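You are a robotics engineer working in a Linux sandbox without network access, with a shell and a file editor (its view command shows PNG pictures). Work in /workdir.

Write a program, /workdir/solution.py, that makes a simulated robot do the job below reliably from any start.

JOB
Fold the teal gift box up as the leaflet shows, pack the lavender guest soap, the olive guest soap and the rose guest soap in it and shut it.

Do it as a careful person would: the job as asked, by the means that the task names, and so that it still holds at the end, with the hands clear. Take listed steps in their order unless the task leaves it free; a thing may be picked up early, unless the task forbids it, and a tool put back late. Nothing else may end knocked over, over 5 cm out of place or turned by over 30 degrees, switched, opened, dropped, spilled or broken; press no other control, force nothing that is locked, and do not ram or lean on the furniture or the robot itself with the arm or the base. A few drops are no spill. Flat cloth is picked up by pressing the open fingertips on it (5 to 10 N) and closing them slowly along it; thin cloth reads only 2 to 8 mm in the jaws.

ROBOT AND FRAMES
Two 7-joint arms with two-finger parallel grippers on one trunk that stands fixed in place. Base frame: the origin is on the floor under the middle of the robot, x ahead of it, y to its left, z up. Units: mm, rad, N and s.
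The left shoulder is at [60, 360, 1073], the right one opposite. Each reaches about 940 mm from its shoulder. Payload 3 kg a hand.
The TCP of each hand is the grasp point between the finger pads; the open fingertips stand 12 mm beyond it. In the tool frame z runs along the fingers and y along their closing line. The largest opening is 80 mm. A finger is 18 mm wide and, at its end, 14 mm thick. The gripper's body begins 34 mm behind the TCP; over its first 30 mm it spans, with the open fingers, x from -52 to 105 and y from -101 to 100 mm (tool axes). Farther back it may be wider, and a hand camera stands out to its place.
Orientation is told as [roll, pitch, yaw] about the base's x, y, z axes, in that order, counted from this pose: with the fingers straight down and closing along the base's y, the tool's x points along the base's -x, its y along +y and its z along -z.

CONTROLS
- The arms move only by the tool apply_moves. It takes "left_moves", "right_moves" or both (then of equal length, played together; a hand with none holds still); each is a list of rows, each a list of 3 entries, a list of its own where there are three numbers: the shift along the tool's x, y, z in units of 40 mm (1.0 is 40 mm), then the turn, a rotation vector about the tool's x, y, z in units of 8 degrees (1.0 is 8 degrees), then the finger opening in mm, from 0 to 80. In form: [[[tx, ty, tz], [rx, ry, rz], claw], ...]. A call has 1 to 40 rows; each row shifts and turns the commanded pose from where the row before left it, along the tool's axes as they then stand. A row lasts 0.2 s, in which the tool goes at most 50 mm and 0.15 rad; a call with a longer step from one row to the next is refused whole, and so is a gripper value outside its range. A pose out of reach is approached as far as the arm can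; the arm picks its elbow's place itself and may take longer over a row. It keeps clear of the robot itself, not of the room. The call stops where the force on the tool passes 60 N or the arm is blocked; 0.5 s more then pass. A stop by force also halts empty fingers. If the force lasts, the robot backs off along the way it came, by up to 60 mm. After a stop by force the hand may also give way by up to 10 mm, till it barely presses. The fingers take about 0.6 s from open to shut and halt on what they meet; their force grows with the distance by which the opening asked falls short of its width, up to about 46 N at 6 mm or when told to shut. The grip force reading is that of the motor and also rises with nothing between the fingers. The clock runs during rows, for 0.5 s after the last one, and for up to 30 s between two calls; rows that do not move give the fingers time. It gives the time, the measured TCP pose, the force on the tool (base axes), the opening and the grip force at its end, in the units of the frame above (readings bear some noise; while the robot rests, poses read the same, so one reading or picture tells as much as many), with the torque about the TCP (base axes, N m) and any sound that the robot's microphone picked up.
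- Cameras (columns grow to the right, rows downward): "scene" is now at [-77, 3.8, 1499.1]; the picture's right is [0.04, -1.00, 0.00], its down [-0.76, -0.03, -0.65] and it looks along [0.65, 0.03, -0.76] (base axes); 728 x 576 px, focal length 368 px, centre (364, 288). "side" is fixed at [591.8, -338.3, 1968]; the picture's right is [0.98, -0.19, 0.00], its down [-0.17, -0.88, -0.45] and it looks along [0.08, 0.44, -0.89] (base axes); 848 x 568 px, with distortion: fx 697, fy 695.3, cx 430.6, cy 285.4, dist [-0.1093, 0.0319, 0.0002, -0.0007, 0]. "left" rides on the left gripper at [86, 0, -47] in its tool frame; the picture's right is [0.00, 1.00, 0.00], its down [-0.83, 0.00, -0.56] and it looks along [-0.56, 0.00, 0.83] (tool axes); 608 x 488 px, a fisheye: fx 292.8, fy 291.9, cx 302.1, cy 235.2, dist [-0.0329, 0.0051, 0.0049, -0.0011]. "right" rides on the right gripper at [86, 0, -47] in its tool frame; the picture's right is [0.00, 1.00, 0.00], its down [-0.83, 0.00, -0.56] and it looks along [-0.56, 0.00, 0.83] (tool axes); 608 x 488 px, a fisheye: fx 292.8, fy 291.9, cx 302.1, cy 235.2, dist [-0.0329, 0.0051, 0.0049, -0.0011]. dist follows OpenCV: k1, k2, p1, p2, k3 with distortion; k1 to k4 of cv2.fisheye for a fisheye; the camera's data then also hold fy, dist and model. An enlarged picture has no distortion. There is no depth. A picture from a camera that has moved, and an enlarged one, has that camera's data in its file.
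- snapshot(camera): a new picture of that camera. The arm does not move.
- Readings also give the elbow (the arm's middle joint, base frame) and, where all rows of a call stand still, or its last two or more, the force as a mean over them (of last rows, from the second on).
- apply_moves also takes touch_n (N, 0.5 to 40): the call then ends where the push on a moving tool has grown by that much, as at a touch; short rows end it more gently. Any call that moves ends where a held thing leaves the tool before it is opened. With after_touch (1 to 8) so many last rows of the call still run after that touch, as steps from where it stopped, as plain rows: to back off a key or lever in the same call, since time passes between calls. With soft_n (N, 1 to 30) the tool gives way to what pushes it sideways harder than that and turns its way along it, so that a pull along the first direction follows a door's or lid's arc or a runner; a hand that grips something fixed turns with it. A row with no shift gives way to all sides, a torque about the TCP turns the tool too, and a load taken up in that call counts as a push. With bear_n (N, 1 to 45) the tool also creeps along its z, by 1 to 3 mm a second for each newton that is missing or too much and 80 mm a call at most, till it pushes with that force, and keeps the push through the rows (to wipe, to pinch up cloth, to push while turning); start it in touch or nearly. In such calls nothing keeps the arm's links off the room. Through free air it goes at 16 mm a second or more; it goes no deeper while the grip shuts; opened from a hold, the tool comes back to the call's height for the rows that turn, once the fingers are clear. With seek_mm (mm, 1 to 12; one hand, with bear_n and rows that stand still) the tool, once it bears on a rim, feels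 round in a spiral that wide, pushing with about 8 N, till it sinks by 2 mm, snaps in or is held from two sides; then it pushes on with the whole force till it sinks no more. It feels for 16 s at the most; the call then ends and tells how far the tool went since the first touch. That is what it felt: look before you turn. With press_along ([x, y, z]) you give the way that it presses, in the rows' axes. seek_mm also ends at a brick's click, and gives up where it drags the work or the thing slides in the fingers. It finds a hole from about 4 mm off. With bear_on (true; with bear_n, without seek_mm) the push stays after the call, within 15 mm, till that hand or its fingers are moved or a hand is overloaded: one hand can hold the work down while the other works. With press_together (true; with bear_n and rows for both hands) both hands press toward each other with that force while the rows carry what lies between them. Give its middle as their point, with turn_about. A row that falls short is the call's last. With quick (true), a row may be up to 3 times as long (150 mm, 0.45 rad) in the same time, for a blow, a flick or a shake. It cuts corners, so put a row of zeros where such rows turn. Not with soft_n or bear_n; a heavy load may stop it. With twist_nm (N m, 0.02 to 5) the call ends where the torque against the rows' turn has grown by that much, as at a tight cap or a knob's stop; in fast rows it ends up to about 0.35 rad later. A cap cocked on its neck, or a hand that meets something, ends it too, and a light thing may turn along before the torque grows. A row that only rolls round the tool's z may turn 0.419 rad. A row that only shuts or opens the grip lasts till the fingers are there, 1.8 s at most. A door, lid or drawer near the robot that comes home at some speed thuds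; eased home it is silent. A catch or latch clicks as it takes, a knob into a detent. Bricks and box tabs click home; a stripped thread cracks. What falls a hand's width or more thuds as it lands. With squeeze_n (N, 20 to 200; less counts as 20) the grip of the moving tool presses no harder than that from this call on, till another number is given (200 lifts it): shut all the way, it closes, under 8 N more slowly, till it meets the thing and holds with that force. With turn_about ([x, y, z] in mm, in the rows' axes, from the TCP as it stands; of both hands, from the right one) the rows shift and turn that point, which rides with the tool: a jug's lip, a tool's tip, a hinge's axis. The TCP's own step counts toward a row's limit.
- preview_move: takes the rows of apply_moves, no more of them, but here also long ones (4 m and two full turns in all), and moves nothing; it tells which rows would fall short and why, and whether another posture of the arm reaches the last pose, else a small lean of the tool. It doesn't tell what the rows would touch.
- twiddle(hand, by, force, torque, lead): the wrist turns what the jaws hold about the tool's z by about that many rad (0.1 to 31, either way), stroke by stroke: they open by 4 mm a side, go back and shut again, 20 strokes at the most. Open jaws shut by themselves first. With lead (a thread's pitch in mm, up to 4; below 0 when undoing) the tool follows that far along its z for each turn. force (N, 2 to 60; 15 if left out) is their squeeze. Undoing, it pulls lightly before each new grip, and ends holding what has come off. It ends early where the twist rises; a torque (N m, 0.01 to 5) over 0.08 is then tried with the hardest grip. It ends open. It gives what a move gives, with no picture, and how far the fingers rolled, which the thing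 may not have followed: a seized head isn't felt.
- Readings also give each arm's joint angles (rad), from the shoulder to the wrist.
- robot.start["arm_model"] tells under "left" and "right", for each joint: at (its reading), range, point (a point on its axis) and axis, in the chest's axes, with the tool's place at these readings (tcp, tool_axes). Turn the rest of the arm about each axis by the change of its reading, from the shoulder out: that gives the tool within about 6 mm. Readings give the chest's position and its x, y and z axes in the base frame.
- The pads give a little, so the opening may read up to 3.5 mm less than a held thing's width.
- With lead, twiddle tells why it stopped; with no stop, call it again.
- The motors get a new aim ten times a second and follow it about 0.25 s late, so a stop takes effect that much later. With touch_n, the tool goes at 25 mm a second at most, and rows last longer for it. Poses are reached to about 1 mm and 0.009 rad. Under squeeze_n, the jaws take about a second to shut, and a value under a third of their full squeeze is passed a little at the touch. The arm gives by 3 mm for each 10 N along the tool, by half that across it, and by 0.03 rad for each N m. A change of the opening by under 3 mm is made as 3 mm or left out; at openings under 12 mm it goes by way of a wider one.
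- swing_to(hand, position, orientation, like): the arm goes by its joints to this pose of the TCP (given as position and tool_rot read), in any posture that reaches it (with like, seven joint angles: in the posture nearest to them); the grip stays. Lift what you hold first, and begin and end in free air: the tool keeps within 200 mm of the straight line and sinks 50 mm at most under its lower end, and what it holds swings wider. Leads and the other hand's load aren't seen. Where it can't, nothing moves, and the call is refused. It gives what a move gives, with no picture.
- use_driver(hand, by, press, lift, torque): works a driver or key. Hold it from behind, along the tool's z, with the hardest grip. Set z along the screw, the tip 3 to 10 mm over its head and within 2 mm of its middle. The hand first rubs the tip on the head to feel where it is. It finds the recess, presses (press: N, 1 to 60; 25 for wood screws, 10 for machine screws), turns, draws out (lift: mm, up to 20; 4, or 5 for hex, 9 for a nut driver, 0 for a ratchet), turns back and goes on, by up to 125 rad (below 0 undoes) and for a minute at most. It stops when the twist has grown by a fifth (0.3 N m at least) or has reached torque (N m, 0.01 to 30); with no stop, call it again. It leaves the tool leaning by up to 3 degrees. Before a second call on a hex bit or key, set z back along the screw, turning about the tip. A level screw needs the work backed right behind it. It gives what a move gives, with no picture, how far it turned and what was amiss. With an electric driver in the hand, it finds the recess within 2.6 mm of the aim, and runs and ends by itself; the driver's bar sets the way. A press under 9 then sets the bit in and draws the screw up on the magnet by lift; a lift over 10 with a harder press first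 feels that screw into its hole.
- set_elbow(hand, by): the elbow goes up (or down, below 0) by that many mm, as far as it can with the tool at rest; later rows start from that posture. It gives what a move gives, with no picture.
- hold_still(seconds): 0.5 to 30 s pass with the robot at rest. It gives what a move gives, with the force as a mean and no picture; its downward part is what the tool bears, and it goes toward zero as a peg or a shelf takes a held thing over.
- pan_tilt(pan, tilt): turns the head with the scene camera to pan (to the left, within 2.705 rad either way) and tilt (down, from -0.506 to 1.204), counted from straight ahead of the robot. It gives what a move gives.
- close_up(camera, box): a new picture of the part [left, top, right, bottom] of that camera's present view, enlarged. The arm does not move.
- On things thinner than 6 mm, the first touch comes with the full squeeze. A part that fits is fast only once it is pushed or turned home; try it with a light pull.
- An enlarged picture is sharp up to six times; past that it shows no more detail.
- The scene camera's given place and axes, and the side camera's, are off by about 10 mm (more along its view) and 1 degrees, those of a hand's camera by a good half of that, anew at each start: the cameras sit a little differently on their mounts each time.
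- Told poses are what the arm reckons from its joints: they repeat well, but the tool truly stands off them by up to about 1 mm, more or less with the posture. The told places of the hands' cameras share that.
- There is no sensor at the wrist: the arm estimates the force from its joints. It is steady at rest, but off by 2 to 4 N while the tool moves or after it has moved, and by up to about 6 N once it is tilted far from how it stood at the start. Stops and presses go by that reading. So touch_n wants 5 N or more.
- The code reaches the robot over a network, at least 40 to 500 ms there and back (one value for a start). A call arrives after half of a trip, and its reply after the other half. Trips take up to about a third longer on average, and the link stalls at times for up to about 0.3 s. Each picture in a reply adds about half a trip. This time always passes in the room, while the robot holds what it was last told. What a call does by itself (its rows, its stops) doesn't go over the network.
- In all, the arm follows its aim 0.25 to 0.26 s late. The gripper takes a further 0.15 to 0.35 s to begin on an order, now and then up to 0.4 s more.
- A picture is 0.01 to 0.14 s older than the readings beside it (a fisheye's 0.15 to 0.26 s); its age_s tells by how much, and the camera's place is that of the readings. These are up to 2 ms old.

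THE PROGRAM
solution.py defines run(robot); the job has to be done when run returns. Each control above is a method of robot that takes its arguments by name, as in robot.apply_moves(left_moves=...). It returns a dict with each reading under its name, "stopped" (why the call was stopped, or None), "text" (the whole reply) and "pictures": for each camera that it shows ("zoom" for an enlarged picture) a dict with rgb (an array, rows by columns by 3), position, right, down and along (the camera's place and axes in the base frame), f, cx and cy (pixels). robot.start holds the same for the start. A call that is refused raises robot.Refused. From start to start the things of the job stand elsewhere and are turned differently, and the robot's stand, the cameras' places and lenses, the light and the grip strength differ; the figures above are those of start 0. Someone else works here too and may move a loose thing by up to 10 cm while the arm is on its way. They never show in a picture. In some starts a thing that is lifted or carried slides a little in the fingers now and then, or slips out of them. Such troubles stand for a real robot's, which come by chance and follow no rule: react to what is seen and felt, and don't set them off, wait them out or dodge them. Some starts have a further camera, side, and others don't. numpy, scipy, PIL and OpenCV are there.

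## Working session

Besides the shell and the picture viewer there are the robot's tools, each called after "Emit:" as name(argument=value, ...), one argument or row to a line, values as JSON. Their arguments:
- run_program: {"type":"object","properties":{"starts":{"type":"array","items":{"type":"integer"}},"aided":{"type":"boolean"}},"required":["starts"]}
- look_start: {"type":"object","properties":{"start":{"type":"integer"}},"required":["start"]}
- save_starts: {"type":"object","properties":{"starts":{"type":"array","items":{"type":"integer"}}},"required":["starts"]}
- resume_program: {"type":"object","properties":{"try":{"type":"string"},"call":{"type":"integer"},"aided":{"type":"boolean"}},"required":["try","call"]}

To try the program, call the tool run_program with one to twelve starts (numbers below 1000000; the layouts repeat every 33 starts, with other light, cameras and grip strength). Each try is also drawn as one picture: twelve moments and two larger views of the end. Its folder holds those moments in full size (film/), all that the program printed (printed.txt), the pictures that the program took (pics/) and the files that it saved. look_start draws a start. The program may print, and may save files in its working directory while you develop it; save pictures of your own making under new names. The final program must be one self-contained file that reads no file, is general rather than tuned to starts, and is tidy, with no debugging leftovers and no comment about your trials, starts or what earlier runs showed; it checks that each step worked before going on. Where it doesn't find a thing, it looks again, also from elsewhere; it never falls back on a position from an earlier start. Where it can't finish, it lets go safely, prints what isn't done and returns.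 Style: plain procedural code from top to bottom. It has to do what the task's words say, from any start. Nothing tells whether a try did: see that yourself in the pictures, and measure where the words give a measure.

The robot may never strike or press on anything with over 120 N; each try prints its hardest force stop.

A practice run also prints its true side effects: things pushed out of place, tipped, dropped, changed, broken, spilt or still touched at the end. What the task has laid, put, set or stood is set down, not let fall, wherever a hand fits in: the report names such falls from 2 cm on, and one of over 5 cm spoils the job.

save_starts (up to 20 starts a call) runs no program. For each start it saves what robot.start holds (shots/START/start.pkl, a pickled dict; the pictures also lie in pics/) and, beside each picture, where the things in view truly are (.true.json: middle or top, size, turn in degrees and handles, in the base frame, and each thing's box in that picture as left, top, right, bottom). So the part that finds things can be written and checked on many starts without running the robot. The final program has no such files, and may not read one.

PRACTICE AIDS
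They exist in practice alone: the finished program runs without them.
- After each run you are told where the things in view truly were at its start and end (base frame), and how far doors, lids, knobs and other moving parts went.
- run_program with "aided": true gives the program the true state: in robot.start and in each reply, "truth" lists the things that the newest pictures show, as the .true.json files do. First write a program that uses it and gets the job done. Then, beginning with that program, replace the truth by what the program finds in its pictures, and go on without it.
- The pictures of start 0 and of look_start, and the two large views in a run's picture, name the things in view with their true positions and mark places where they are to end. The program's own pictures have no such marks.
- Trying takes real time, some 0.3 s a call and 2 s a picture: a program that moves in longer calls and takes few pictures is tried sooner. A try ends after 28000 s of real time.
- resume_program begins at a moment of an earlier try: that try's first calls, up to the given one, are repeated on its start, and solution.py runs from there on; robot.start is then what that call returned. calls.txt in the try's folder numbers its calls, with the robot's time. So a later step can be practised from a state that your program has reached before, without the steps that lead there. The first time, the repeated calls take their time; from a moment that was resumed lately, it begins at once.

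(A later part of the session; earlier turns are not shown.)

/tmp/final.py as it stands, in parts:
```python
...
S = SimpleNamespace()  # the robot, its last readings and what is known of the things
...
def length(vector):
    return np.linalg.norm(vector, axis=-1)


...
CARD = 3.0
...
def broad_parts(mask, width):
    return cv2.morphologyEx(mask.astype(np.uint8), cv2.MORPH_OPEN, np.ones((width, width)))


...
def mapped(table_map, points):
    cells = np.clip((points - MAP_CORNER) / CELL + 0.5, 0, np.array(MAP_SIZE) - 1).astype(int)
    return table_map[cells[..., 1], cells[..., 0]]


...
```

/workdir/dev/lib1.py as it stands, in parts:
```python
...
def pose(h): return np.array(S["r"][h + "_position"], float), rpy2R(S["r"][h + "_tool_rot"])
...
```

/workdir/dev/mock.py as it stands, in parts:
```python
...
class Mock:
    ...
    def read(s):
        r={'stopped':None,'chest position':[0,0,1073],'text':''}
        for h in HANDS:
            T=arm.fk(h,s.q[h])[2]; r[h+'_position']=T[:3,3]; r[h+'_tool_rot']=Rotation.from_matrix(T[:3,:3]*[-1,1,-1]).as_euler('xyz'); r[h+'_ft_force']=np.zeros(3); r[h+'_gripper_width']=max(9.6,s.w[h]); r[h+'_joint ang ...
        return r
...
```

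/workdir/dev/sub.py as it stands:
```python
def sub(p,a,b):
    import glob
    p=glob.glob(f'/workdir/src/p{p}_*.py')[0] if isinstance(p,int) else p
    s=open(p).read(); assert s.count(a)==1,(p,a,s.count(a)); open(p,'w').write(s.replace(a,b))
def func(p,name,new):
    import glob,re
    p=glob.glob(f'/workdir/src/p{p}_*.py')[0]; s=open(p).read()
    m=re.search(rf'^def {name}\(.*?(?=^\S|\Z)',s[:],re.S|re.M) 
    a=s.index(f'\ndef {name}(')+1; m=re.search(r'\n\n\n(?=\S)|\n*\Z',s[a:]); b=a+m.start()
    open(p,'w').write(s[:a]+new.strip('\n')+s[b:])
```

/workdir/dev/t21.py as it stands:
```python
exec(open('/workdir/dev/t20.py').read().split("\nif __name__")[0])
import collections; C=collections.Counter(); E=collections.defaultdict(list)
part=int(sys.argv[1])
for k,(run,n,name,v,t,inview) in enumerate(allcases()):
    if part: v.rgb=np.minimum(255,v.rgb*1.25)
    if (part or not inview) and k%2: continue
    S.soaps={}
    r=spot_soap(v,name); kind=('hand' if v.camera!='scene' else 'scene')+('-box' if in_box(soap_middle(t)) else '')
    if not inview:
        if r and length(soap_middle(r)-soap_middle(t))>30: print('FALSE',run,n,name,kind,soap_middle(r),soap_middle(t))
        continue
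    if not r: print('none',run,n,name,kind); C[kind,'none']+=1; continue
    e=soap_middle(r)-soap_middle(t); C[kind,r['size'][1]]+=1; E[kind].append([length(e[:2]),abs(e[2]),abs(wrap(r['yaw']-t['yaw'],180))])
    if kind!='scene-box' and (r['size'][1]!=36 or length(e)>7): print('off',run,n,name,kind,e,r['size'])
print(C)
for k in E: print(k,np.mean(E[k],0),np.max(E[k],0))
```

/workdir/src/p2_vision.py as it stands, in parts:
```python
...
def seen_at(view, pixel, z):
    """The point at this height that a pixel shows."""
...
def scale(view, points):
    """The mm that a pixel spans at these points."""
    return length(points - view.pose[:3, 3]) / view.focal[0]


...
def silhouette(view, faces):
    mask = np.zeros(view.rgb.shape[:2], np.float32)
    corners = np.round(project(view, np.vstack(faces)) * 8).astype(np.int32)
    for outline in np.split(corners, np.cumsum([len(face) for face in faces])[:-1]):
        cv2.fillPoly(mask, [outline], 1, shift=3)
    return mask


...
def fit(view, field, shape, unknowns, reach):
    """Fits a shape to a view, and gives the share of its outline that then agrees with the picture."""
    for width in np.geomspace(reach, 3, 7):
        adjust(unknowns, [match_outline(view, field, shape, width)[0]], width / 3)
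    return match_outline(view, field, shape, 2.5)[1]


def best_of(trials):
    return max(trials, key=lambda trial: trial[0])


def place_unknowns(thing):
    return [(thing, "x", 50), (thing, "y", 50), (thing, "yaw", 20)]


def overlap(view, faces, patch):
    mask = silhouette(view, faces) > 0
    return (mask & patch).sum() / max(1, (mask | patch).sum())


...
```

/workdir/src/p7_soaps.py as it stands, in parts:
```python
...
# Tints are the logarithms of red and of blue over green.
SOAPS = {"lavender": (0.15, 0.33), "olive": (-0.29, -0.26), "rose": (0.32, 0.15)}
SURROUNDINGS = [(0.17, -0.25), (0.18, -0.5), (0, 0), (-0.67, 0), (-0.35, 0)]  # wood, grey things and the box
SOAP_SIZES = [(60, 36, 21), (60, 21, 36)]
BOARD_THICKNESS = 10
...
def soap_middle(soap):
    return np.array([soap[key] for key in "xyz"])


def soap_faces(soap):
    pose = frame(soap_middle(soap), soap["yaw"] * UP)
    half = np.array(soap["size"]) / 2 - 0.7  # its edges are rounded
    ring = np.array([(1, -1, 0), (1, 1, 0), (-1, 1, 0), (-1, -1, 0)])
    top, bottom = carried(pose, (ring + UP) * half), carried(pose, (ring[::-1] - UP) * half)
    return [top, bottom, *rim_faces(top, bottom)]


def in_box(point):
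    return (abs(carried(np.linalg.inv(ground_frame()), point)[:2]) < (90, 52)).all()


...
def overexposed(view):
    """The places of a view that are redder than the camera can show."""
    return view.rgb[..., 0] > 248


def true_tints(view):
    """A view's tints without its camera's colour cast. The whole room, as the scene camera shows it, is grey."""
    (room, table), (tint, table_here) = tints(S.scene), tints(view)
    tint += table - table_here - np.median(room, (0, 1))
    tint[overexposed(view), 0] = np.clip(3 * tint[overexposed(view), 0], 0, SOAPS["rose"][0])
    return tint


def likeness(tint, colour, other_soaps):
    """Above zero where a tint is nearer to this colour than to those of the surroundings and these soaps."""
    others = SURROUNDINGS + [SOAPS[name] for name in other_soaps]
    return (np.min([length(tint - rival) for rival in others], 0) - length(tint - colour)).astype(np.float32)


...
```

```bash
cd /workdir && python - <<'EOF'
exec(open('dev/sub.py').read())
sub(7,'''SOAPS = {"lavender": (0.15, 0.33), "olive": (-0.29, -0.26), "rose": (0.32, 0.15)}''','''SOAPS = {"lavender": (0.15, 0.31), "olive": (-0.28, -0.25), "rose": (0.31, 0.13)}''')
func(7,'spot_soap','''
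def own_colour(view, tint, name):
    """A soap's tint in this very view if it lies where it was last seen, else its usual one."""
    if name in S.soaps:
        top = tint[silhouette(view, soap_faces(S.soaps[name])[:1]) > 0]
        if len(top) and length(np.median(top, 0) - SOAPS[name]) < 0.2:
            return np.median(top, 0)
    return SOAPS[name]


def soap_patches(view, name):
    """The patches of a view that may be this soap: the middle, the part in its own colour, all of it and its field."""
    tint = true_tints(view)
    like = likeness(tint, own_colour(view, tint, name), SOAPS.keys() - {name}) > 0
    _, labels, stats, centres = cv2.connectedComponentsWithStats(broad_parts(like & (view.rgb.max(-1) > 40), 5))
    cut_off = np.union1d(labels[[0, -1]], labels[:, [0, -1]])
    for label in 1 + np.argsort(-stats[1:, cv2.CC_STAT_AREA])[:8]:
        core, middle = labels == label, seen_at(view, centres[label], S.box["z"] + 20)
        area = core.sum() * scale(view, middle) ** 2
        if label in cut_off or not 700 < area < 6000 or mapped(S.inside, middle[:2]) < -20:
            continue
        # A soap's shaded sides can have another soap's colour, so only its neighbours' colours bound it.
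        neighbours = {other_name for other_name, soap in S.soaps.items() if length(soap_middle(soap) - middle) < 65}
        field = likeness(tint, np.median(tint[core], 0), neighbours - {name})
        parts = cv2.connectedComponents(broad_parts((field > 0) | core, 5))[1]
        whole = parts == parts[core].max()
        votes = like[whole & ~overexposed(view)]
        if votes.sum() >= 0.4 * len(votes):
            yield centres[label], core, whole, field


def spot_soap(view, name):
    """The soap as a view shows it, or None."""
    best = (0, None)
    for centre, core, whole, field in soap_patches(view, name):
        packed = in_box(seen_at(view, centre, S.box["z"] + 20))
        ground = S.box["z"] + (CARD if packed else BOARD_THICKNESS)
        for size, yaw in product(SOAP_SIZES, range(0, 180, 45)):
            soap = dict(zip("xyz", seen_at(view, centre, ground + size[2] / 2)), yaw=yaw, size=size)
            height = [] if view.camera == "scene" else [(soap, "z", 3)]
            score = fit(view, field, partial(soap_faces, soap), place_unknowns(soap) + height, 16)
            score += overlap(view, soap_faces(soap), whole) - 0.05 * SOAP_SIZES.index(size)
            top = silhouette(view, soap_faces(soap)[:1]) > 0
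            if core[top].sum() > top.sum() / 2:
                best = best_of([best, (score - (1.0 if packed else 1.25), soap)])
    return best[1]
''')
sub('dev/t21.py',"""    S.soaps={}
""","""    S.soaps={name:{**t,'x':t['x']+3}} if v.camera!='scene' and length(v.pose[:3,3]-soap_middle(t))<200 else {}
""")
EOF
export OMP_NUM_THREADS=1; (timeout 570 python -u dev/t21.py 0 > /tmp/o0 2>&1 & timeout 570 python -u dev/t21.py 1 > /tmp/o1 2>&1; wait); cat /tmp/o0; echo; grep -v '^none' /tmp/o1;  cat src/p*.py | awk 'length>120'
```

```text
none 055_start11 471 olive scene-box
off 059_start16 526 olive scene [-4.7  3.2  7. ] (60, 21, 36)
off 059_start16 549 rose scene [-4.7  2.9  7. ] (60, 21, 36)
none 061_start76 491 rose hand
none 061_start76 541 rose hand
none 061_start76 595 rose hand
off 061_start76 597 rose hand [-4.2 -4.3 -4.6] (60, 36, 21)
off 061_start77 65 rose hand [-3.6 -6.1 -5.2] (60, 36, 21)
Counter({('scene', 36): 138, ('hand', 36): 86, ('scene-box', 36): 46, ('scene-box', 21): 18, ('hand', 'none'): 3, ('scene', 21): 2, ('scene-box', 'none'): 1})
scene [1.5 0.7 0.7] [5.6 7.  3.2]
hand [1.9 1.7 0.3] [7.1 6.4 1.1]
scene-box [2.7 2.4 0.5] [12.   7.9  3.7]

off 059_start15 393 olive hand [-2.1  1.2 -3.9] (60, 21, 36)
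off 059_start16 526 olive scene [-4.6  3.2  7. ] (60, 21, 36)
FALSE 061_start76 36 rose scene [ 587.  -117.5  761.1] [ 493 -228  762]
FALSE 061_start76 42 rose scene [ 587.  -117.5  761.1] [ 493 -228  762]
FALSE 061_start76 473 rose scene [ 586.8 -117.8  761.1] [ 493 -228  762]
off 061_start76 493 rose hand [ 92.8 108.7  -2. ] (60, 36, 21)
off 061_start77 65 rose hand [-2.5 -5.  -6.2] (60, 36, 21)
Counter({('scene', 36): 53, ('hand', 36): 41, ('scene-box', 36): 26, ('scene', 'none'): 14, ('scene-box', 21): 8, ('hand', 'none'): 6, ('scene-box', 'none'): 1, ('hand', 21): 1, ('scene', 21): 1})
scene [1.6 0.7 0.6] [5.6 7.  2.6]
hand [5.  1.8 0.5] [142.9   6.2   6.1]
scene-box [2.2 2.1 0.7] [11.2  7.6  4.4]
```

```bash
cd /workdir && ls src && wc -l src/p*.py && cat b.sh && cat src/p1_base.py src/p2_vision.py
```

```text
d1.py
m1.py
m2.py
p1_base.py
p2_vision.py
p3_table.py
p4_look.py
p5_walls.py
p6_lid.py
p7_soaps.py
p8_run.py
tail.py
  322 src/p1_base.py
  204 src/p2_vision.py
  151 src/p3_table.py
  143 src/p4_look.py
  254 src/p5_walls.py
  145 src/p6_lid.py
  275 src/p7_soaps.py
   58 src/p8_run.py
 1552 total
#!/bin/bash
cd /workdir; cat src/p*.py src/tail.py src/$1.py > solution.py; python -c "import ast;ast.parse(open('solution.py').read())"; date
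"""Folds the teal gift box as its leaflet shows, packs the three guest soaps in it and shuts it.

Lengths are in mm and angles in degrees. The box's frame has its origin under the middle of the
box's floor, with x along the long side, y toward the lid and z up.
"""
from functools import partial
from itertools import product
from types import SimpleNamespace

import cv2
import numpy as np
from scipy.optimize import least_squares
from scipy.spatial.transform import Rotation

HANDS = ("left", "right")
SHOULDER = {"left": np.array([60.0, 360.0]), "right": np.array([60.0, -360.0])}
PARK = {"left": (350.0, 480.0, 1060.0), "right": (345.0, -280.0, 1110.0)}
PARKED_ELBOW = {"left": 55, "right": 0}
ELBOW_OUT = {"left": 42, "right": 18}  # leaves room between the wrists where both hands work on the box
UP = np.array([0.0, 0.0, 1.0])
TIP = (0.0, 0.0, 12.0)  # between the fingertips, in the tool's frame
FINGER_HALF_WIDTH = 8.7
FINGER_THICKNESS = 13.0
TOUCH_GAP = 0.6  # how far the hand gives way after it has stopped at a touch

S = SimpleNamespace()  # the robot, its last readings and what is known of the things


class Stuck(Exception):
    """A step cannot go on."""


# ---------------------------------------------------------------- geometry

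def cos(angle):
    return np.cos(np.radians(angle))


def sin(angle):
    return np.sin(np.radians(angle))


def toward(heading):
    return np.stack([cos(heading), sin(heading), np.zeros_like(heading)], -1)


def heading_of(vector):
    return np.degrees(np.arctan2(vector[..., 1], vector[..., 0]))


def wrap(angle, period=360):
    return (angle + period / 2) % period - period / 2


def length(vector):
    return np.linalg.norm(vector, axis=-1)


def frame(place=(0, 0, 0), turn=(0, 0, 0)):
    matrix = np.eye(4)
    matrix[:3, :3] = Rotation.from_rotvec(np.radians(turn)).as_matrix()
    matrix[:3, 3] = place
    return matrix


def turned_about(point, turn):
    return frame(point, turn) @ frame(-np.asarray(point))


def turn_of(matrix):
    return np.degrees(Rotation.from_matrix(matrix[:3, :3]).as_rotvec())


def carried(matrix, points):
    return np.asarray(points) @ matrix[:3, :3].T + matrix[:3, 3]


# ---------------------------------------------------------------- the box

CARD = 3.0
BACK_CREASE = np.array([0.0, 61.7, 1.5])
LID_CREASE = np.array([0.0, 61.7, 49.5])  # with the back wall up
FRONT = -58.0  # y of the middle of the finished front wall
RIM = 51.0
BACK_BEND = 42.5  # the angle that the back wall springs back to from square
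KEPT_BEND = 0.58  # the part of a deep bend that stays when the card springs back
BALANCE = np.array([0.0, 46.0, 0.0])  # the flat blank's centre of mass
SIDES = {"left": -1, "right": 1}


def make_panels():
    """Each panel's parent, a point of its crease, the way it points and its outline, all as laid flat."""
    def whole(half):
        return half + [(-x, y) for x, y in reversed(half)]

    panels = {
        "floor": (None, (0, 0), (0, 1), whole([(96.5, -61.6), (96.5, 61.7)])),
        "front wall": ("floor", (0, -61.6), (0, -1), whole([(96.5, -109.6), (96.5, -61.6)])),
        "wall top": ("front wall", (0, -109.6), (0, -1), whole([(93.8, -116.4), (93.8, -109.6)])),
        "inner wall": ("wall top", (0, -116.4), (0, -1),
                       whole([(35, -162.2), (38, -165), (68, -165), (71, -162.2), (91, -162.2), (93.8, -116.4)])),
        "back wall": ("floor", (0, 61.7), (0, 1), whole([(96.5, 61.7), (96.5, 109.7)])),
        "lid": ("back wall", (0, 109.7), (0, 1), whole([(92, 109.7), (92, 222.7)])),
        "flap": ("lid", (0, 222.7), (0, 1), whole([(87, 222.7), (75, 262.7)])),
    }
    for side, s in SIDES.items():
        for part, parent, crease, out, outline in (
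                ("side", "floor", (96.5, 0), (1, 0), [(96.5, -58.2), (144.4, -58.2), (144.4, 58.2), (96.5, 58.2)]),
                ("front ear", f"{side} side", (120, -58.2), (0, -1),
                 [(99.5, -58.2), (99.5, -117.8), (132.6, -117.8), (142.5, -98), (142.5, -58.2)]),
                ("back ear", f"{side} side", (120, 58.2), (0, 1),
                 [(142.5, 58.2), (142.5, 94), (132.6, 114), (99.5, 114), (99.5, 58.2)]),
                ("wing", "lid", (92, 180), (1, 0),
                 [(92, 115), (103, 119), (118, 135), (129, 154), (132, 165), (132, 200.5), (92, 216.5)])):
            panels[f"{side} {part}"] = (parent, (s * crease[0], crease[1]), (s * out[0], out[1]),
                                        [(s * x, y) for x, y in outline[::s]])
    return panels


PANELS = make_panels()


def ground_frame():
    """The box's frame as it would be with the floor on the table."""
    return frame((S.box["x"], S.box["y"], S.box["z"]), (0, 0, S.box["yaw"]))


def tray_frame():
    """The frame of the box's floor. Tipped by 0 the box stands on its floor, and by 1 it rests on its back wall."""
    return ground_frame() @ turned_about(BACK_CREASE, (-S.box["tipped"] * S.box["back wall"], 0, 0))


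def box_faces():
    """Both faces of each panel in the base frame, anticlockwise as seen from outside."""
    placed = {None: tray_frame()}
    faces = []
    for name, (parent, crease, out, outline) in PANELS.items():
        placed[name] = placed[parent] @ turned_about((*crease, CARD / 2), S.box[name] * np.cross((*out, 0), UP))
        under = np.pad(np.array(outline, float), ((0, 0), (0, 1)))
        faces += [carried(placed[name], under + CARD * UP), carried(placed[name], under[::-1])]
    return faces


# ---------------------------------------------------------------- moving

def tool(hand):
    matrix = frame(S.read[hand + "_position"] - S.height_error[hand] * UP)
    matrix[:3, :3] = Rotation.from_euler("xyz", S.read[hand + "_tool_rot"]).as_matrix() * [-1, 1, -1]
    return matrix


def where(hand, corner=TIP):
    """Where a corner of the hand is, in the box's frame."""
    return carried(np.linalg.inv(ground_frame()) @ tool(hand), corner)


def attitude(heading, lean=(0, 0)):
    """Tool axes with the fingers down, the camera toward the heading and the wrist leant toward x and y."""
    z = -np.array([*np.tan(np.radians(lean)), 1.0])
    z /= length(z)
    y = np.cross(z, toward(heading))
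    y /= length(y)
    return np.column_stack([np.cross(y, z), y, z])


def spot(point, axes, opening, corner=TIP, within=None):
    """A waypoint that puts a corner of the hand on a point of the box's frame, or of the frame given."""
    matrix = frame(np.asarray(point) - axes @ corner)
    matrix[:3, :3] = axes
    return (ground_frame() if within is None else within) @ matrix, opening


def shifted(hand, shift=(0, 0, 0), opening=None):
    """A waypoint at a shift, along the box's axes, from where the hand is aimed."""
    return frame(ground_frame()[:3, :3] @ shift) @ S.aim[hand], S.opening[hand] if opening is None else opening


def play(paths, **options):
    """Runs one row for each waypoint of each hand's path, and tells whether the hands got to the end."""
    moves = {}
    for hand, path in paths.items():
        rows = moves[hand + "_moves"] = []
        for pose, opening in path:
            step = np.linalg.inv(S.aim[hand]) @ pose
            rows.append([(step[:3, 3] / 40).tolist(), (turn_of(step) / 8).tolist(), float(opening)])
            S.aim[hand], S.opening[hand] = pose, opening
    S.read = S.robot.apply_moves(**moves, **options)
    S.clicks += str(S.read.get("heard", "")).count("click")
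    arrived = not S.read["stopped"]
    for hand in paths:
        force = length(S.read[hand + "_ft_force"])
        miss = np.linalg.inv(tool(hand)) @ S.aim[hand]
        arrived = arrived and length(miss[:3, 3]) < 5 + 0.35 * force and length(turn_of(miss)) < 5
        # Under a load the tool stands off its aim, and the next rows count from the aim.
        if not arrived or force < 5 or "bear_n" in options:
            S.aim[hand] = tool(hand)
    return arrived


def move(hand, *waypoints, step=35, **options):
    """Goes straight from waypoint to waypoint, and tells whether the hand got to the end."""
    path, last = [], S.aim[hand]
    for pose, opening in waypoints:
        leg = np.linalg.inv(last) @ pose
        shift, turn = leg[:3, 3], turn_of(leg)
        rows = int(max(length(shift) / step, length(turn) / 8)) + 1
        path += [(last @ frame(shift * k / rows, turn * k / rows), opening) for k in range(1, rows + 1)]
        last = pose
    return all(play({hand: path[k:k + 40]}, **options) for k in range(0, len(path), 40))


def go(hand, *waypoints, **options):
    if not move(hand, *waypoints, **options):
        raise Stuck(f"the {hand} hand did not get where it was sent ({S.read['stopped'] or 'it fell short'})")


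def grip(hand, opening, **options):
    """Opens or shuts the fingers and gives the opening that they came to."""
    move(hand, shifted(hand, opening=opening), **options)
    return S.read[hand + "_gripper_width"]


def touch_down(hand, depth, step=1.5):
    if move(hand, shifted(hand, -depth * UP), step=step, touch_n=6) or not S.read["stopped"]:
        raise Stuck(f"the {hand} hand felt nothing under it")


def bear(hand, force, along=-UP, **options):
    """Presses along a direction of the box's frame."""
    along = tool(hand)[:3, :3].T @ ground_frame()[:3, :3] @ along
    play({hand: [shifted(hand)] * 6}, bear_n=force, press_along=along.tolist(), **options)


def wait(seconds):
    S.read = S.robot.hold_still(seconds=seconds)


def rise(hand, height):
    """Lifts the fingertips to a height over the table, first easing off what they press on."""
    if length(S.read[hand + "_ft_force"]) > 8:
        move(hand, shifted(hand, 20 * UP), step=8)
        S.aim[hand] = tool(hand)
    if where(hand)[2] < height - 5:
        move(hand, shifted(hand, (height - where(hand)[2]) * UP), step=20)


def wrist_turn(hand, pose):
    """How far the wrist is turned from the middle of its range."""
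    return wrap(heading_of(pose[:3, 0]) - heading_of(SHOULDER[hand] - pose[:2, 3]) - 45 * SIDES[hand])


def clear_height():
    return max(100, np.vstack(box_faces())[:, 2].max() - S.box["z"] + 50)


def posture(hand, pose, swivel):
    """Joint angles, in rad, that put the tool at a pose with the elbow swung outward by an angle."""
    model, side = S.arm_model[hand], SIDES[hand]

    def misses(angles):
        link, joints = frame(S.read["chest position"]), []
        for point, axis, turn in zip(model["point"], np.array(model["axis"]), np.degrees(angles - model["at"])):
            joints.append(carried(link, point))
            link = link @ turned_about(point, turn * axis)
        elbow, wrist = joints[3] - joints[0], joints[4] - joints[0]
        out = np.cross(wrist, UP)
        swung = np.degrees(np.arctan2(side * elbow @ out, elbow @ np.cross(out, wrist) / length(wrist)))
        askew = link[:3, :3] @ np.transpose(model["tool_axes"]) - pose[:3, :3]
        return [*(carried(link, model["tcp"]) - pose[:3, 3]), *(100 * askew.ravel()), swung - swivel]

    bearing = side * heading_of(pose[:2, 3] - SHOULDER[hand])
    guess = [bearing - 1.6 * swivel, 45, 1.5 * swivel, 120, -1.5 * swivel, 55, -side * wrist_turn(hand, pose) - 45]
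    angles = least_squares(misses, np.radians(guess), max_nfev=40).x
    if swivel and angles[1] < 0:  # the shoulder's three joints give the same posture in two ways
        angles[:3] = angles[:3] * [1, -1, 1] + [np.pi, 0, np.pi]
    middle = np.mean(model["range"], 1)
    return middle + wrap(angles - middle, 2 * np.pi)


def swing(hand, pose, swivel=0):
    """Goes through free air by the joints, and tells whether the robot found a way."""
    orientation = Rotation.from_matrix(pose[:3, :3] * [-1, 1, -1]).as_euler("xyz")
    try:
        S.read = S.robot.swing_to(hand=hand, position=pose[:3, 3].tolist(), orientation=orientation.tolist(),
                                  like=posture(hand, pose, swivel).tolist())
    except S.robot.Refused:
        return False
    S.aim[hand] = tool(hand)
    return True


def is_parked(hand):
    return length(tool(hand)[:3, 3] - PARK[hand]) < 10


def travel(hand, waypoint, height=None, elbow_out=True):
    """Goes up, across and down to a waypoint, with the wrist turning the way that its joint allows."""
    height, (end, opening) = height or clear_height(), waypoint
    over = frame(max(0, S.box["z"] + height - carried(end, TIP)[2]) * UP) @ end
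    way = over[:3, 3] - PARK[hand]
    if is_parked(hand) and length(way) > 10:
        move(hand, (frame(0.4 * way) @ S.aim[hand], opening), step=45)
        swing(hand, frame(-0.08 * way) @ over, ELBOW_OUT[hand] * elbow_out)
    rise(hand, height)
    start = S.aim[hand]
    turn = wrist_turn(hand, end) - wrist_turn(hand, start)
    turn += wrap(heading_of(end[:3, 0]) - heading_of(start[:3, 0]) - turn)
    halfway = frame((over[:3, 3] - start[:3, 3]) / 2) @ turned_about(start[:3, 3], turn / 2 * UP) @ start
    go(hand, *[(pose, opening) for pose in ([halfway] if abs(turn) > 120 else []) + [over, end]])


def park(*hands):
    """Takes the arms out of the scene camera's view of the work."""
    hands = [hand for hand in hands if not is_parked(hand)]
    for hand in hands:
        rise(hand, clear_height() + 20)
    for hand in hands:
        pose, opening = spot(PARK[hand], attitude(180), S.opening[hand], (0, 0, 0), np.eye(4))
        swing(hand, frame(0.4 * (tool(hand)[:3, 3] - PARK[hand])) @ pose, PARKED_ELBOW[hand])
        travel(hand, (pose, opening))


# ---------------------------------------------------------------- seeing

TEAL_RATIO = 1.42  # the box's green and blue are over this many times its red


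def make_view(camera, picture):
    pose = frame(picture["position"])
    pose[:3, :3] = np.column_stack([picture["right"], picture["down"], picture["along"]])
    rgb = cv2.GaussianBlur(picture["rgb"].astype(np.float32), (0, 0), 0.8)
    return SimpleNamespace(camera=camera, pose=pose, rgb=rgb, fisheye=picture.get("dist"),
                           focal=np.array([picture["f"], picture.get("fy", picture["f"])]),
                           centre=np.array([picture["cx"], picture["cy"]]) - 0.5)


def snapshot(camera):
    return make_view(camera, S.robot.snapshot(camera=camera)["pictures"][camera])


def close_up(points, margin):
    """An enlarged view from the scene camera round these points."""
    pixels = project(S.scene, points)
    margin = margin / scale(S.scene, points).mean()
    size = S.scene.rgb.shape[1::-1]
    box = np.clip([pixels.min(0) - margin, pixels.max(0) + margin], 0, size).astype(int)
    return make_view("scene", S.robot.close_up(camera="scene", box=box.ravel().tolist())["pictures"]["zoom"])


def camera_pose(view):
    mount = S.mount[view.camera]
    return view.pose @ frame(mount[:3], mount[3:])


def project(view, points):
    local = carried(np.linalg.inv(camera_pose(view)), points)
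    across, depth = local[..., :2], local[..., 2:]
    if view.fisheye is None:
        return view.centre + view.focal * across / np.maximum(depth, 1)
    radius = length(across)[..., None] + 1e-9
    angle = np.arctan2(radius, depth)
    return view.centre + view.focal * across / radius * angle * np.polyval([*view.fisheye[::-1], 1], angle ** 2)


def seen_at(view, pixel, z):
    """The point at this height that a pixel shows."""
    across = (pixel - view.centre) / view.focal
    if view.fisheye is not None:
        angles = np.linspace(0, 1.5, 100)
        angle = np.interp(length(across), angles * np.polyval([*view.fisheye[::-1], 1], angles ** 2), angles)
        across = across * np.tan(angle) / (length(across) + 1e-9)
    eye = camera_pose(view)
    ray = eye[:3, :3] @ [*across, 1]
    return eye[:3, 3] + ray * (eye[2, 3] - z) / max(-ray[2], 0.05)


def scale(view, points):
    """The mm that a pixel spans at these points."""
    return length(points - view.pose[:3, 3]) / view.focal[0]


def sample(image, pixels, outside=np.nan):
    pixels = pixels.astype(np.float32)
    return cv2.remap(image, pixels[..., 0], pixels[..., 1], cv2.INTER_LINEAR, borderValue=(outside,) * 3)


def tealness(rgb, ratio=TEAL_RATIO):
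    """Above zero where the colour is the box's."""
    return rgb @ np.array([-ratio, 0.5, 0.5], np.float32)


def silhouette(view, faces):
    mask = np.zeros(view.rgb.shape[:2], np.float32)
    corners = np.round(project(view, np.vstack(faces)) * 8).astype(np.int32)
    for outline in np.split(corners, np.cumsum([len(face) for face in faces])[:-1]):
        cv2.fillPoly(mask, [outline], 1, shift=3)
    return mask


def in_sight(view, faces):
    """Whether a face, or each of several, is turned to the camera."""
    normals = np.cross(faces, np.roll(faces, -1, -2)).sum(-2)
    return (normals * (view.pose[:3, 3] - faces[..., 0, :])).sum(-1) > 0


def rim_faces(top, bottom):
    """The faces that join a top face to a bottom face."""
    return np.stack([np.roll(bottom[::-1], 1, 0), bottom[::-1], top, np.roll(top, 1, 0)], 1)


def match_outline(view, field, shape, reach):
    """Pairs points on a shape's outline with the nearest places where the field falls through zero.

    Gives a function that tells how far each pair is apart, and the share of the outline that was found.
    """
    faces = shape()
    corners = np.vstack(faces)
    blends, first = [], 0
    for face in faces:
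        if in_sight(view, face):
            for k in range(len(face)):
                a, b = first + k, first + (k + 1) % len(face)
                count = int(length(corners[a] - corners[b]) / 4)
                blends += [(a, b, (j + 0.5) / count) for j in range(count)]
        first += len(face)
    a, b, part = (np.array(column) for column in zip(*blends))
    points = corners[a] + (corners[b] - corners[a]) * part[:, None]
    pixels, size = project(view, points), scale(view, points)
    along = project(view, points + (corners[b] - corners[a]) / 100) - pixels
    outward = along[:, ::-1] * [-1, 1] / length(along)[:, None]

    def across(image, offsets):
        return sample(image, pixels[:, None] + (outward / size[:, None])[:, None] * offsets[:, None])

    on_outline = across(silhouette(view, faces), np.array([2.5, 6.0])).max(1) < 0.5
    if shape is box_faces:  # the card's cut edges are brown, and hide the outline where they lie before it
        rims = np.vstack([rim_faces(*pair) for pair in zip(faces[::2], faces[1::2])])
        on_outline &= across(silhouette(view, rims[in_sight(view, rims)]), np.array([-1.0, -3.0])).max(1) < 0.5
    offsets = np.linspace(-reach, reach, 41)
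    profile = across(field, offsets)
    falls = (profile[:, :-1] > 0) & (profile[:, 1:] <= 0)
    found = np.flatnonzero(on_outline & falls.any(1))
    if len(found) == 0:
        return lambda: np.zeros(0), 0.0
    nearest = np.where(falls, abs(offsets[:-1]), np.inf).argmin(1)[found]
    # The edge itself lies at the middle of the field's fall.
    nearby = np.linspace(-4, 4, 17) * size[found, None] + offsets[nearest, None]
    profile = sample(field, pixels[found, None] + (outward / size[:, None])[found, None] * nearby[..., None], 0)
    fall = np.maximum(-np.diff(profile), 1e-3) ** 2
    seen = (fall * (nearby[:, 1:] + nearby[:, :-1]) / 2).sum(1) / fall.sum(1)

    def misses():
        now = np.vstack(shape())
        moved = project(view, now[a] + (now[b] - now[a]) * part[:, None]) - pixels
        return ((moved * outward).sum(1) * size)[found] - seen

    return misses, len(found) / max(1, on_outline.sum())


def adjust(unknowns, measures, tolerance):
    """Changes the unknowns, each (holder, key, spread), till the measures are least, heeding no outliers."""
    guess = np.array([holder[key] for holder, key, _ in unknowns], float)
    stiffness = np.array([spread ** -2.0 for _, _, spread in unknowns])

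    def misses(values):
        for (holder, key, _), value in zip(unknowns, values):
            holder[key] = value
        return np.concatenate([measure() for measure in measures])

    values = guess
    miss = misses(values)
    slopes = np.array([(misses(values + nudge) - miss) / 0.05 for nudge in 0.05 * np.eye(len(guess))])
    for _ in range(4):
        weighted = slopes / (1 + (miss / tolerance) ** 2)
        values = values - np.linalg.solve(weighted @ slopes.T + np.diag(stiffness),
                                          weighted @ miss + stiffness * (values - guess))
        miss = misses(values)


def fit(view, field, shape, unknowns, reach):
    """Fits a shape to a view, and gives the share of its outline that then agrees with the picture."""
    for width in np.geomspace(reach, 3, 7):
        adjust(unknowns, [match_outline(view, field, shape, width)[0]], width / 3)
    return match_outline(view, field, shape, 2.5)[1]


def best_of(trials):
    return max(trials, key=lambda trial: trial[0])


def place_unknowns(thing):
    return [(thing, "x", 50), (thing, "y", 50), (thing, "yaw", 20)]


def overlap(view, faces, patch):
    mask = silhouette(view, faces) > 0
    return (mask & patch).sum() / max(1, (mask | patch).sum())


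def search_box(view, know_height):
    """Lays the box, as it is folded now, on the teal patch of a view that is most like it."""
    teal = cv2.morphologyEx((tealness(view.rgb) > 0).astype(np.uint8), cv2.MORPH_CLOSE, np.ones((3, 3)))
    cv2.fillPoly(teal, cv2.findContours(teal, cv2.RETR_EXTERNAL, cv2.CHAIN_APPROX_SIMPLE)[0], 1)
    _, labels, stats, centres = cv2.connectedComponentsWithStats(teal)
    before, eye = dict(S.box), view.pose[2, 3]
    best = (0, before)
    for label in 1 + np.argsort(-stats[1:, cv2.CC_STAT_AREA])[:3]:
        if length(seen_at(view, centres[label], before["z"])[:2]) > 1200:
            continue
        for yaw in range(-180, 180, 8):
            S.box.update(zip("xy", seen_at(view, centres[label], before["z"])), z=before["z"], yaw=yaw)
            for _ in range(3):
                drawn = cv2.moments(silhouette(view, box_faces()), True)
                if drawn["m00"] == 0:
                    break
                middle = seen_at(view, np.array([drawn["m10"], drawn["m01"]]) / drawn["m00"], S.box["z"])
                if not know_height:
                    too_large = np.sqrt(drawn["m00"] / stats[label, cv2.CC_STAT_AREA])
                    S.box["z"] = eye - np.clip((eye - S.box["z"]) * too_large, 450, 1100)
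                for key, change in zip("xy", seen_at(view, centres[label], S.box["z"]) - middle):
                    S.box[key] += change
            best = best_of([best, (overlap(view, box_faces(), labels == label), dict(S.box))])
    S.box.update(best[1] if best[0] > 0.7 else before)
    return best[0] > 0.7
```

```bash
cd /workdir && cat src/p3_table.py src/p4_look.py
```

```text
# ---------------------------------------------------------------- room on the table

CELL = 5
MAP_CORNER = np.array([100, -800])
MAP_SIZE = (220, 360)
BOARD_BORDER = 50  # the soaps' board, which looks much like the table, reaches this far beyond them
FRICTION_RADIUS = 150
# Points on the blank's edge to push at, with the heading into the card.
PUSH_POINTS = [(144.4, -35, 180), (144.4, 35, 180), (142.5, -80, 180), (142.5, 78, 180), (132, 183, 180),
               (0, -162.2, 90), (53, -165, 90), (0, 262.7, 270), (58, 262.7, 270)]

# What each stage needs: the box's yaw against the arms' line of approach, and points of the box's plan
# that have to be free, to lie on the table, and to be within reach of each wrist.
BLANK = [(91, -165), (140, -112), (144, -40), (144, 35), (140, 110), (132, 200), (75, 263), (0, 263), (0, -165),
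         (50, -80), (50, 0), (50, 90), (50, 180)]
ON_THE_WAY = {"room": BLANK, "support": [(60, 46), (35, -5), (35, 100)]}
FOR_WALLS = {"yaw": -90, "room": BLANK + [(180, -90), (180, 0), (180, 90), (70, -200)],
             "support": [(50, -38), (96, 0), (96, 220)],
             "left": [(-50, 98), (-165, 90), (-150, -63)], "right": [(65, 0), (150, 90), (150, -63), (60, -185)]}
TRAY = [(98, -63), (98, -20), (98, 25), (98, 70), (98, 115), (129, 155), (132, 200), (75, 263), (25, 263),
        (0, 150), (0, 30), (0, -63), (50, -63)]
FOR_WINGS = {"yaw": 90, "tipped": 1, "room": TRAY + [(170, 182), (60, 300)], "support": [(96, -30), (85, 215)],
             "left": [(0, 70), (150, 182), (40, 143)], "right": [(-108, 195), (-150, 182), (-60, 290)]}
FOR_LID = {"yaw": 0, "tipped": 0, "room": TRAY + [(40, -110), (0, 300)], "support": [(70, -62), (70, 200)],
           "left": [(45, 0), (-45, 0), (0, 330)], "right": [(45, 0), (-45, 0), (0, -200)]}


def distance_from(mask):
    return cv2.distanceTransform((~mask).astype(np.uint8), cv2.DIST_L2, 5) * CELL


def broad_parts(mask, width):
    return cv2.morphologyEx(mask.astype(np.uint8), cv2.MORPH_OPEN, np.ones((width, width)))


def map_table():
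    """Maps how far each place lies inside the table's edge, and how far from the other things on it."""
    cells = MAP_CORNER + CELL * np.indices(MAP_SIZE).T
    pixels = project(S.scene, np.insert(cells.astype(float), 2, S.box["z"], -1))
    from_box = distance_from(sample(silhouette(S.scene, box_faces()), pixels, 0) > 0.5)
    colour = np.log(cv2.blur(sample(S.scene.rgb, pixels, 0), (3, 3)) + 1)
    colour -= np.median(colour[(from_box > 15) & (from_box < 60)], 0)
    shade = colour.mean(-1)
    bare = (length(colour - shade[..., None]) < 0.12) & (shade > -0.35) | (from_box < 15)
    labels = cv2.connectedComponents(broad_parts(bare, 13), connectivity=4)[1]
    top = ((labels == np.median(labels[from_box == 0])) & (from_box > 50)).astype(np.uint8)
    top = cv2.fillConvexPoly(top, cv2.convexHull(cv2.findNonZero(top)), 1) > 0
    S.inside = distance_from(~top) - distance_from(top)
    S.room = distance_from(broad_parts((S.inside > 20) & ~bare, 6) > 0)


def mapped(table_map, points):
    cells = np.clip((points - MAP_CORNER) / CELL + 0.5, 0, np.array(MAP_SIZE) - 1).astype(int)
    return table_map[cells[..., 1], cells[..., 0]]


def box_place():
    return np.array([S.box["x"], S.box["y"], S.box["yaw"]])


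def laid(places, points):
    """Where points of the box's plan lie on the table, for each of its places (x, y, yaw)."""
    x, y, yaw = np.moveaxis(places, -1, 0)[..., None]
    a, b = np.asarray(points).T
    return np.stack([x + a * cos(yaw) - b * sin(yaw), y + a * sin(yaw) + b * cos(yaw)], -1)


def mirrored(points):
    return points + [(-x, y) for x, y in points]


def reach_margin(hand, points):
    distance = length(points - SHOULDER[hand])
    return np.minimum(np.minimum(790 - distance, distance - 300), points[..., 0] - 290)


def table_margin(places, needs):
    """By how many mm each place gives the room and the support that a stage of the work needs."""
    room = mapped(S.room, laid(places, mirrored(needs["room"]))).min(-1) - BOARD_BORDER
    return np.minimum(room, mapped(S.inside, laid(places, mirrored(needs["support"]))).min(-1) - 10)


def merit(places, needs):
    """How well each place suits a stage of the work: about its least margin in mm."""
    margins = [table_margin(places, needs), np.full(places.shape[:-1], 50)]
    margins += [reach_margin(hand, laid(places, needs[hand])).min(-1) for hand in HANDS]
    between_arms = np.mean([heading_of(places[..., :2] - SHOULDER[hand]) for hand in HANDS], 0)
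    askew = wrap(places[..., 2] - between_arms - needs["yaw"])
    return -8 * np.logaddexp.reduce(-np.array(margins) / 8) - (askew / 8) ** 2


def best_place(needs, slid=True):
    """The best place for a stage of the work, with a straight way free if the box is to be slid there."""
    places = np.mgrid[380:860:10, -250:500:10, -20:51:5].reshape(3, -1).T + [0, 0, needs["yaw"]]
    merits = merit(places, needs)
    way = places - box_place()
    way[:, 2] = wrap(way[:, 2])
    for part in (0.2, 0.4, 0.6, 0.8) if slid else ():
        room = mapped(S.room, laid(box_place() + part * way, mirrored(TRAY))).min(-1)
        merits += np.minimum(0, room - BOARD_BORDER - 10)
    return places[np.argmax(merits - length(way) / 100)].astype(float)


def push_result(contact, heading, distance):
    """How a push on a point of the flat blank shifts and turns it, in the box's frame."""
    arm = np.append(contact, 0) - BALANCE
    spin = np.cross(arm, toward(heading)) / FRICTION_RADIUS ** 2
    travel_of_middle = distance / length(toward(heading) + np.cross(spin, arm))
    turn = np.degrees(spin * travel_of_middle)
    result = frame(travel_of_middle * toward(heading + turn[2] / 2)) @ turned_about(BALANCE, turn)
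    return np.append(result[:2, 3], turn[2])


def plan_push(goal):
    """The first of the few pushes that bring the flat blank nearest to a place, or None if none would help."""
    pushes = [(contact, inward, inward + slant, distance)
              for x, y, normal in PUSH_POINTS for contact, inward in (((x, y), normal), ((-x, y), 180 - normal))
              for slant in (-20, 0, 20) for distance in (12, 25, 45, 75, 110)]
    fingers = np.array([contact - 25 * toward(inward)[:2] for contact, inward, _, _ in pushes])
    halves, results = (np.array([push_result(contact, heading, part * distance)
                                 for contact, _, heading, distance in pushes]) for part in (0.5, 1))

    def after(places, changes):
        return np.dstack([laid(places, changes[:, :2]), places[:, 2:] + changes[:, 2]])

    def remaining(places):
        off = places - goal
        return np.hypot(length(off[..., :2]), 2.6 * wrap(off[..., 2]))

    places, spent, firsts = box_place()[None], np.zeros(1), None
    best = (remaining(places)[0], None)
    for _ in range(7):
        ends = after(places, results)
        margin = np.minimum(table_margin(ends, ON_THE_WAY), table_margin(after(places, halves), ON_THE_WAY))
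        starts = laid(places, fingers)
        margin = np.minimum(margin, mapped(S.room, starts) - BOARD_BORDER)
        strokes = np.array([starts, starts + ends[..., :2] - places[:, None, :2]])
        reaches = np.array([reach_margin(hand, strokes).min(0) for hand in HANDS])
        too_far = reaches.max(0) < (10 if firsts is None else 25)
        if firsts is None:
            pushes = [(HANDS[k], *push) for k, push in zip(reaches[:, 0].argmax(0), pushes)]
        costs = (spent[:, None] + 5 + np.maximum(0, 30 - margin) ** 2 / 20 + 1000 * too_far).ravel()
        ends = ends.reshape(-1, 3)
        order = np.argsort(costs + remaining(ends))[:3000]
        order = order[np.sort(np.unique(np.round(ends[order] / [14, 14, 5]), axis=0, return_index=True)[1])][:100]
        firsts = order if firsts is None else firsts[order // len(pushes)]
        places, spent = ends[order], costs[order]
        best = min(best, (spent[0] + remaining(places)[0], pushes[firsts[0]]), key=lambda plan: plan[0])
    return best[1]


# ---------------------------------------------------------------- finding the box

def mount_unknowns(camera):
    return [(S.mount[camera], k, 10 if k < 3 else 1) for k in range(6)]


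def box_field(view):
    """A view's tealness, with allowance for a warm colour cast on the box."""
    colours = view.rgb[(silhouette(view, box_faces()) > 0) & (tealness(view.rgb, 1.3) > 5)]
    if len(colours) < 2000:
        return tealness(view.rgb)
    red, green, blue = np.median(colours, 0)
    return tealness(view.rgb, min(TEAL_RATIO, 0.75 * (green + blue) / 2 / (red + 1)))


def fit_box(view, unknowns, reach):
    return fit(view, box_field(view), box_faces, unknowns, reach)


def box_close_up():
    return close_up(np.vstack(box_faces()), 60)


def view_from_above(hand, point, aside=0, turn=0, height=185):
    """A view of a point on the table from the hand's camera."""
    out = point[:2] - SHOULDER[hand]
    heading = heading_of(out) + 180
    out = out + (85 * toward(heading + turn) + aside * toward(heading + 90))[:2]
    place = SHOULDER[hand] + out * np.clip(length(out), 330, 740) / length(out)
    above = spot((*place, S.box["z"] + height), attitude(heading + turn), 80, within=np.eye(4))
    travel(hand, above, elbow_out=False)
    return snapshot(hand)


def views_of_the_table():
    """One view after another, for as long as something is not found."""
    S.scene = snapshot("scene")
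    yield S.scene
    for hand, x, y in (("right", 560, -200), ("left", 650, 50), ("left", 600, 350)):
        yield view_from_above(hand, np.array([x, y]), height=230)
        park(hand)


def read_creases(view, panels):
    """Finds how far these panels are folded, up to the angles given, and gives the share of the outline seen."""
    teal = box_field(view) > 0
    for name, most in 3 * list(panels.items()):
        scores = {}
        for S.box[name] in np.linspace(0, most, 19):
            scores[S.box[name]] = overlap(view, box_faces(), teal) + S.box[name] / 20000
        S.box[name] = max(scores, key=scores.get)
    return fit_box(view, place_unknowns(S.box) + [(S.box, name, 1) for name in panels], 8)


def expect(angles):
    """Notes how far panels are about to be folded, for the next look to check."""
    S.box.update(angles)
    S.unchecked.update(angles)


def half_folded():
    return {name: angle / 2 for name, angle in S.unchecked.items() if name in PANELS}


def match_box():
    """Tries the box as expected, a little out of place and half folded. Gives the best share seen and that box."""
    park(*HANDS)
    before, view, trials = dict(S.box), box_close_up(), []
    panels = {name: angle for name, angle in S.unchecked.items() if name in PANELS}
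    stances = (0, 1) if "tipped" in S.unchecked else [S.box["tipped"]]
    for shape, tipped, reach in product(({}, half_folded()), stances, (5, 30)):
        S.box.update({**before, **shape}, tipped=tipped)
        fit_box(view, place_unknowns(S.box), reach)
        trials.append((read_creases(view, panels) - 0.03 * bool(shape), dict(S.box)))
    S.box.update(before)
    return best_of(trials)


def look():
    """Finds where the box is now, and how far the panels that were last worked on are folded."""
    if 0 < S.box["back wall"] < BACK_BEND + 3 and not S.box["tipped"]:
        S.unchecked.setdefault("back wall", BACK_BEND)  # it sags under the open lid's weight
    before, sprung = dict(S.box), {**S.box, **half_folded()}
    trials = [(0.65, None), match_box()]
    if best_of(trials)[0] < 0.78:
        loose = {name: before[name] for name in PANELS if before[name] not in (0, 90)}
        if before["tipped"]:
            loose.pop("back wall", None)
        if before["back wall"]:
            loose["tipped"] = 1
        S.unchecked = {**loose, **S.unchecked}
        trials.append(match_box())
        for view in views_of_the_table():
            for shape in (before, sprung):
                S.box.update(shape)
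                trials += [match_box()] if search_box(view, True) else []
            if best_of(trials)[1]:
                break
    found = best_of(trials)[1]
    S.box.update(found or before)
    if not found:
        raise Stuck("the box is not to be seen as it should be")
    S.unchecked = {}


def align_scene_camera():
    """Corrects the scene camera's place so that it shows the box where the left hand's camera did."""
    park(*HANDS)
    view = box_close_up()
    fit_box(view, mount_unknowns("scene")[3:], 45)
    return fit_box(view, mount_unknowns("scene"), 10) > 0.6


def survey():
    """Finds the flat blank, feels the table's height, and uses the blank to correct the cameras' places."""
    S.mount = {camera: np.zeros(6) for camera in ("scene", *HANDS)}
    for hand in HANDS:
        out = tool(hand)[:2, 3] - SHOULDER[hand]
        go(hand, (frame((*(out * (340 / length(out) - 1)), 0)) @ tool(hand), 80))
    park(*HANDS)
    if not any(search_box(view, view.camera != "scene") for view in views_of_the_table()):
        raise Stuck("the flat box is nowhere to be seen")
    park(*HANDS)
    first_view = box_close_up()
    fit_box(first_view, place_unknowns(S.box) + [(S.box, "z", 50)], 15)
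    middle = carried(ground_frame(), BALANCE)
    travel("left", spot(middle + 70 * UP, attitude(180), 0, within=np.eye(4)))
    touch_down("left", 120, step=4)
    rise("left", where("left")[2] + 8)
    touch_down("left", 30, step=1)
    S.box["z"] += where("left")[2] - CARD - TOUCH_GAP

    views = [view_from_above("left", middle, aside, turn) for aside, turn in ((100, 50), (-100, 50), (0, -110))]
    fit_box(views[2], place_unknowns(S.box), 45)
    for width in np.geomspace(25, 3, 8):
        matches = [match_outline(view, box_field(view), box_faces, width) for view in views]
        adjust(place_unknowns(S.box) + mount_unknowns("left"), [misses for misses, _ in matches], width / 3)
    if (min(share for _, share in matches) < 0.5 or not align_scene_camera()
            or match_outline(first_view, box_field(first_view), box_faces, 8)[1] < 0.6):
        raise Stuck("the views of the flat box do not agree")
    map_table()
```

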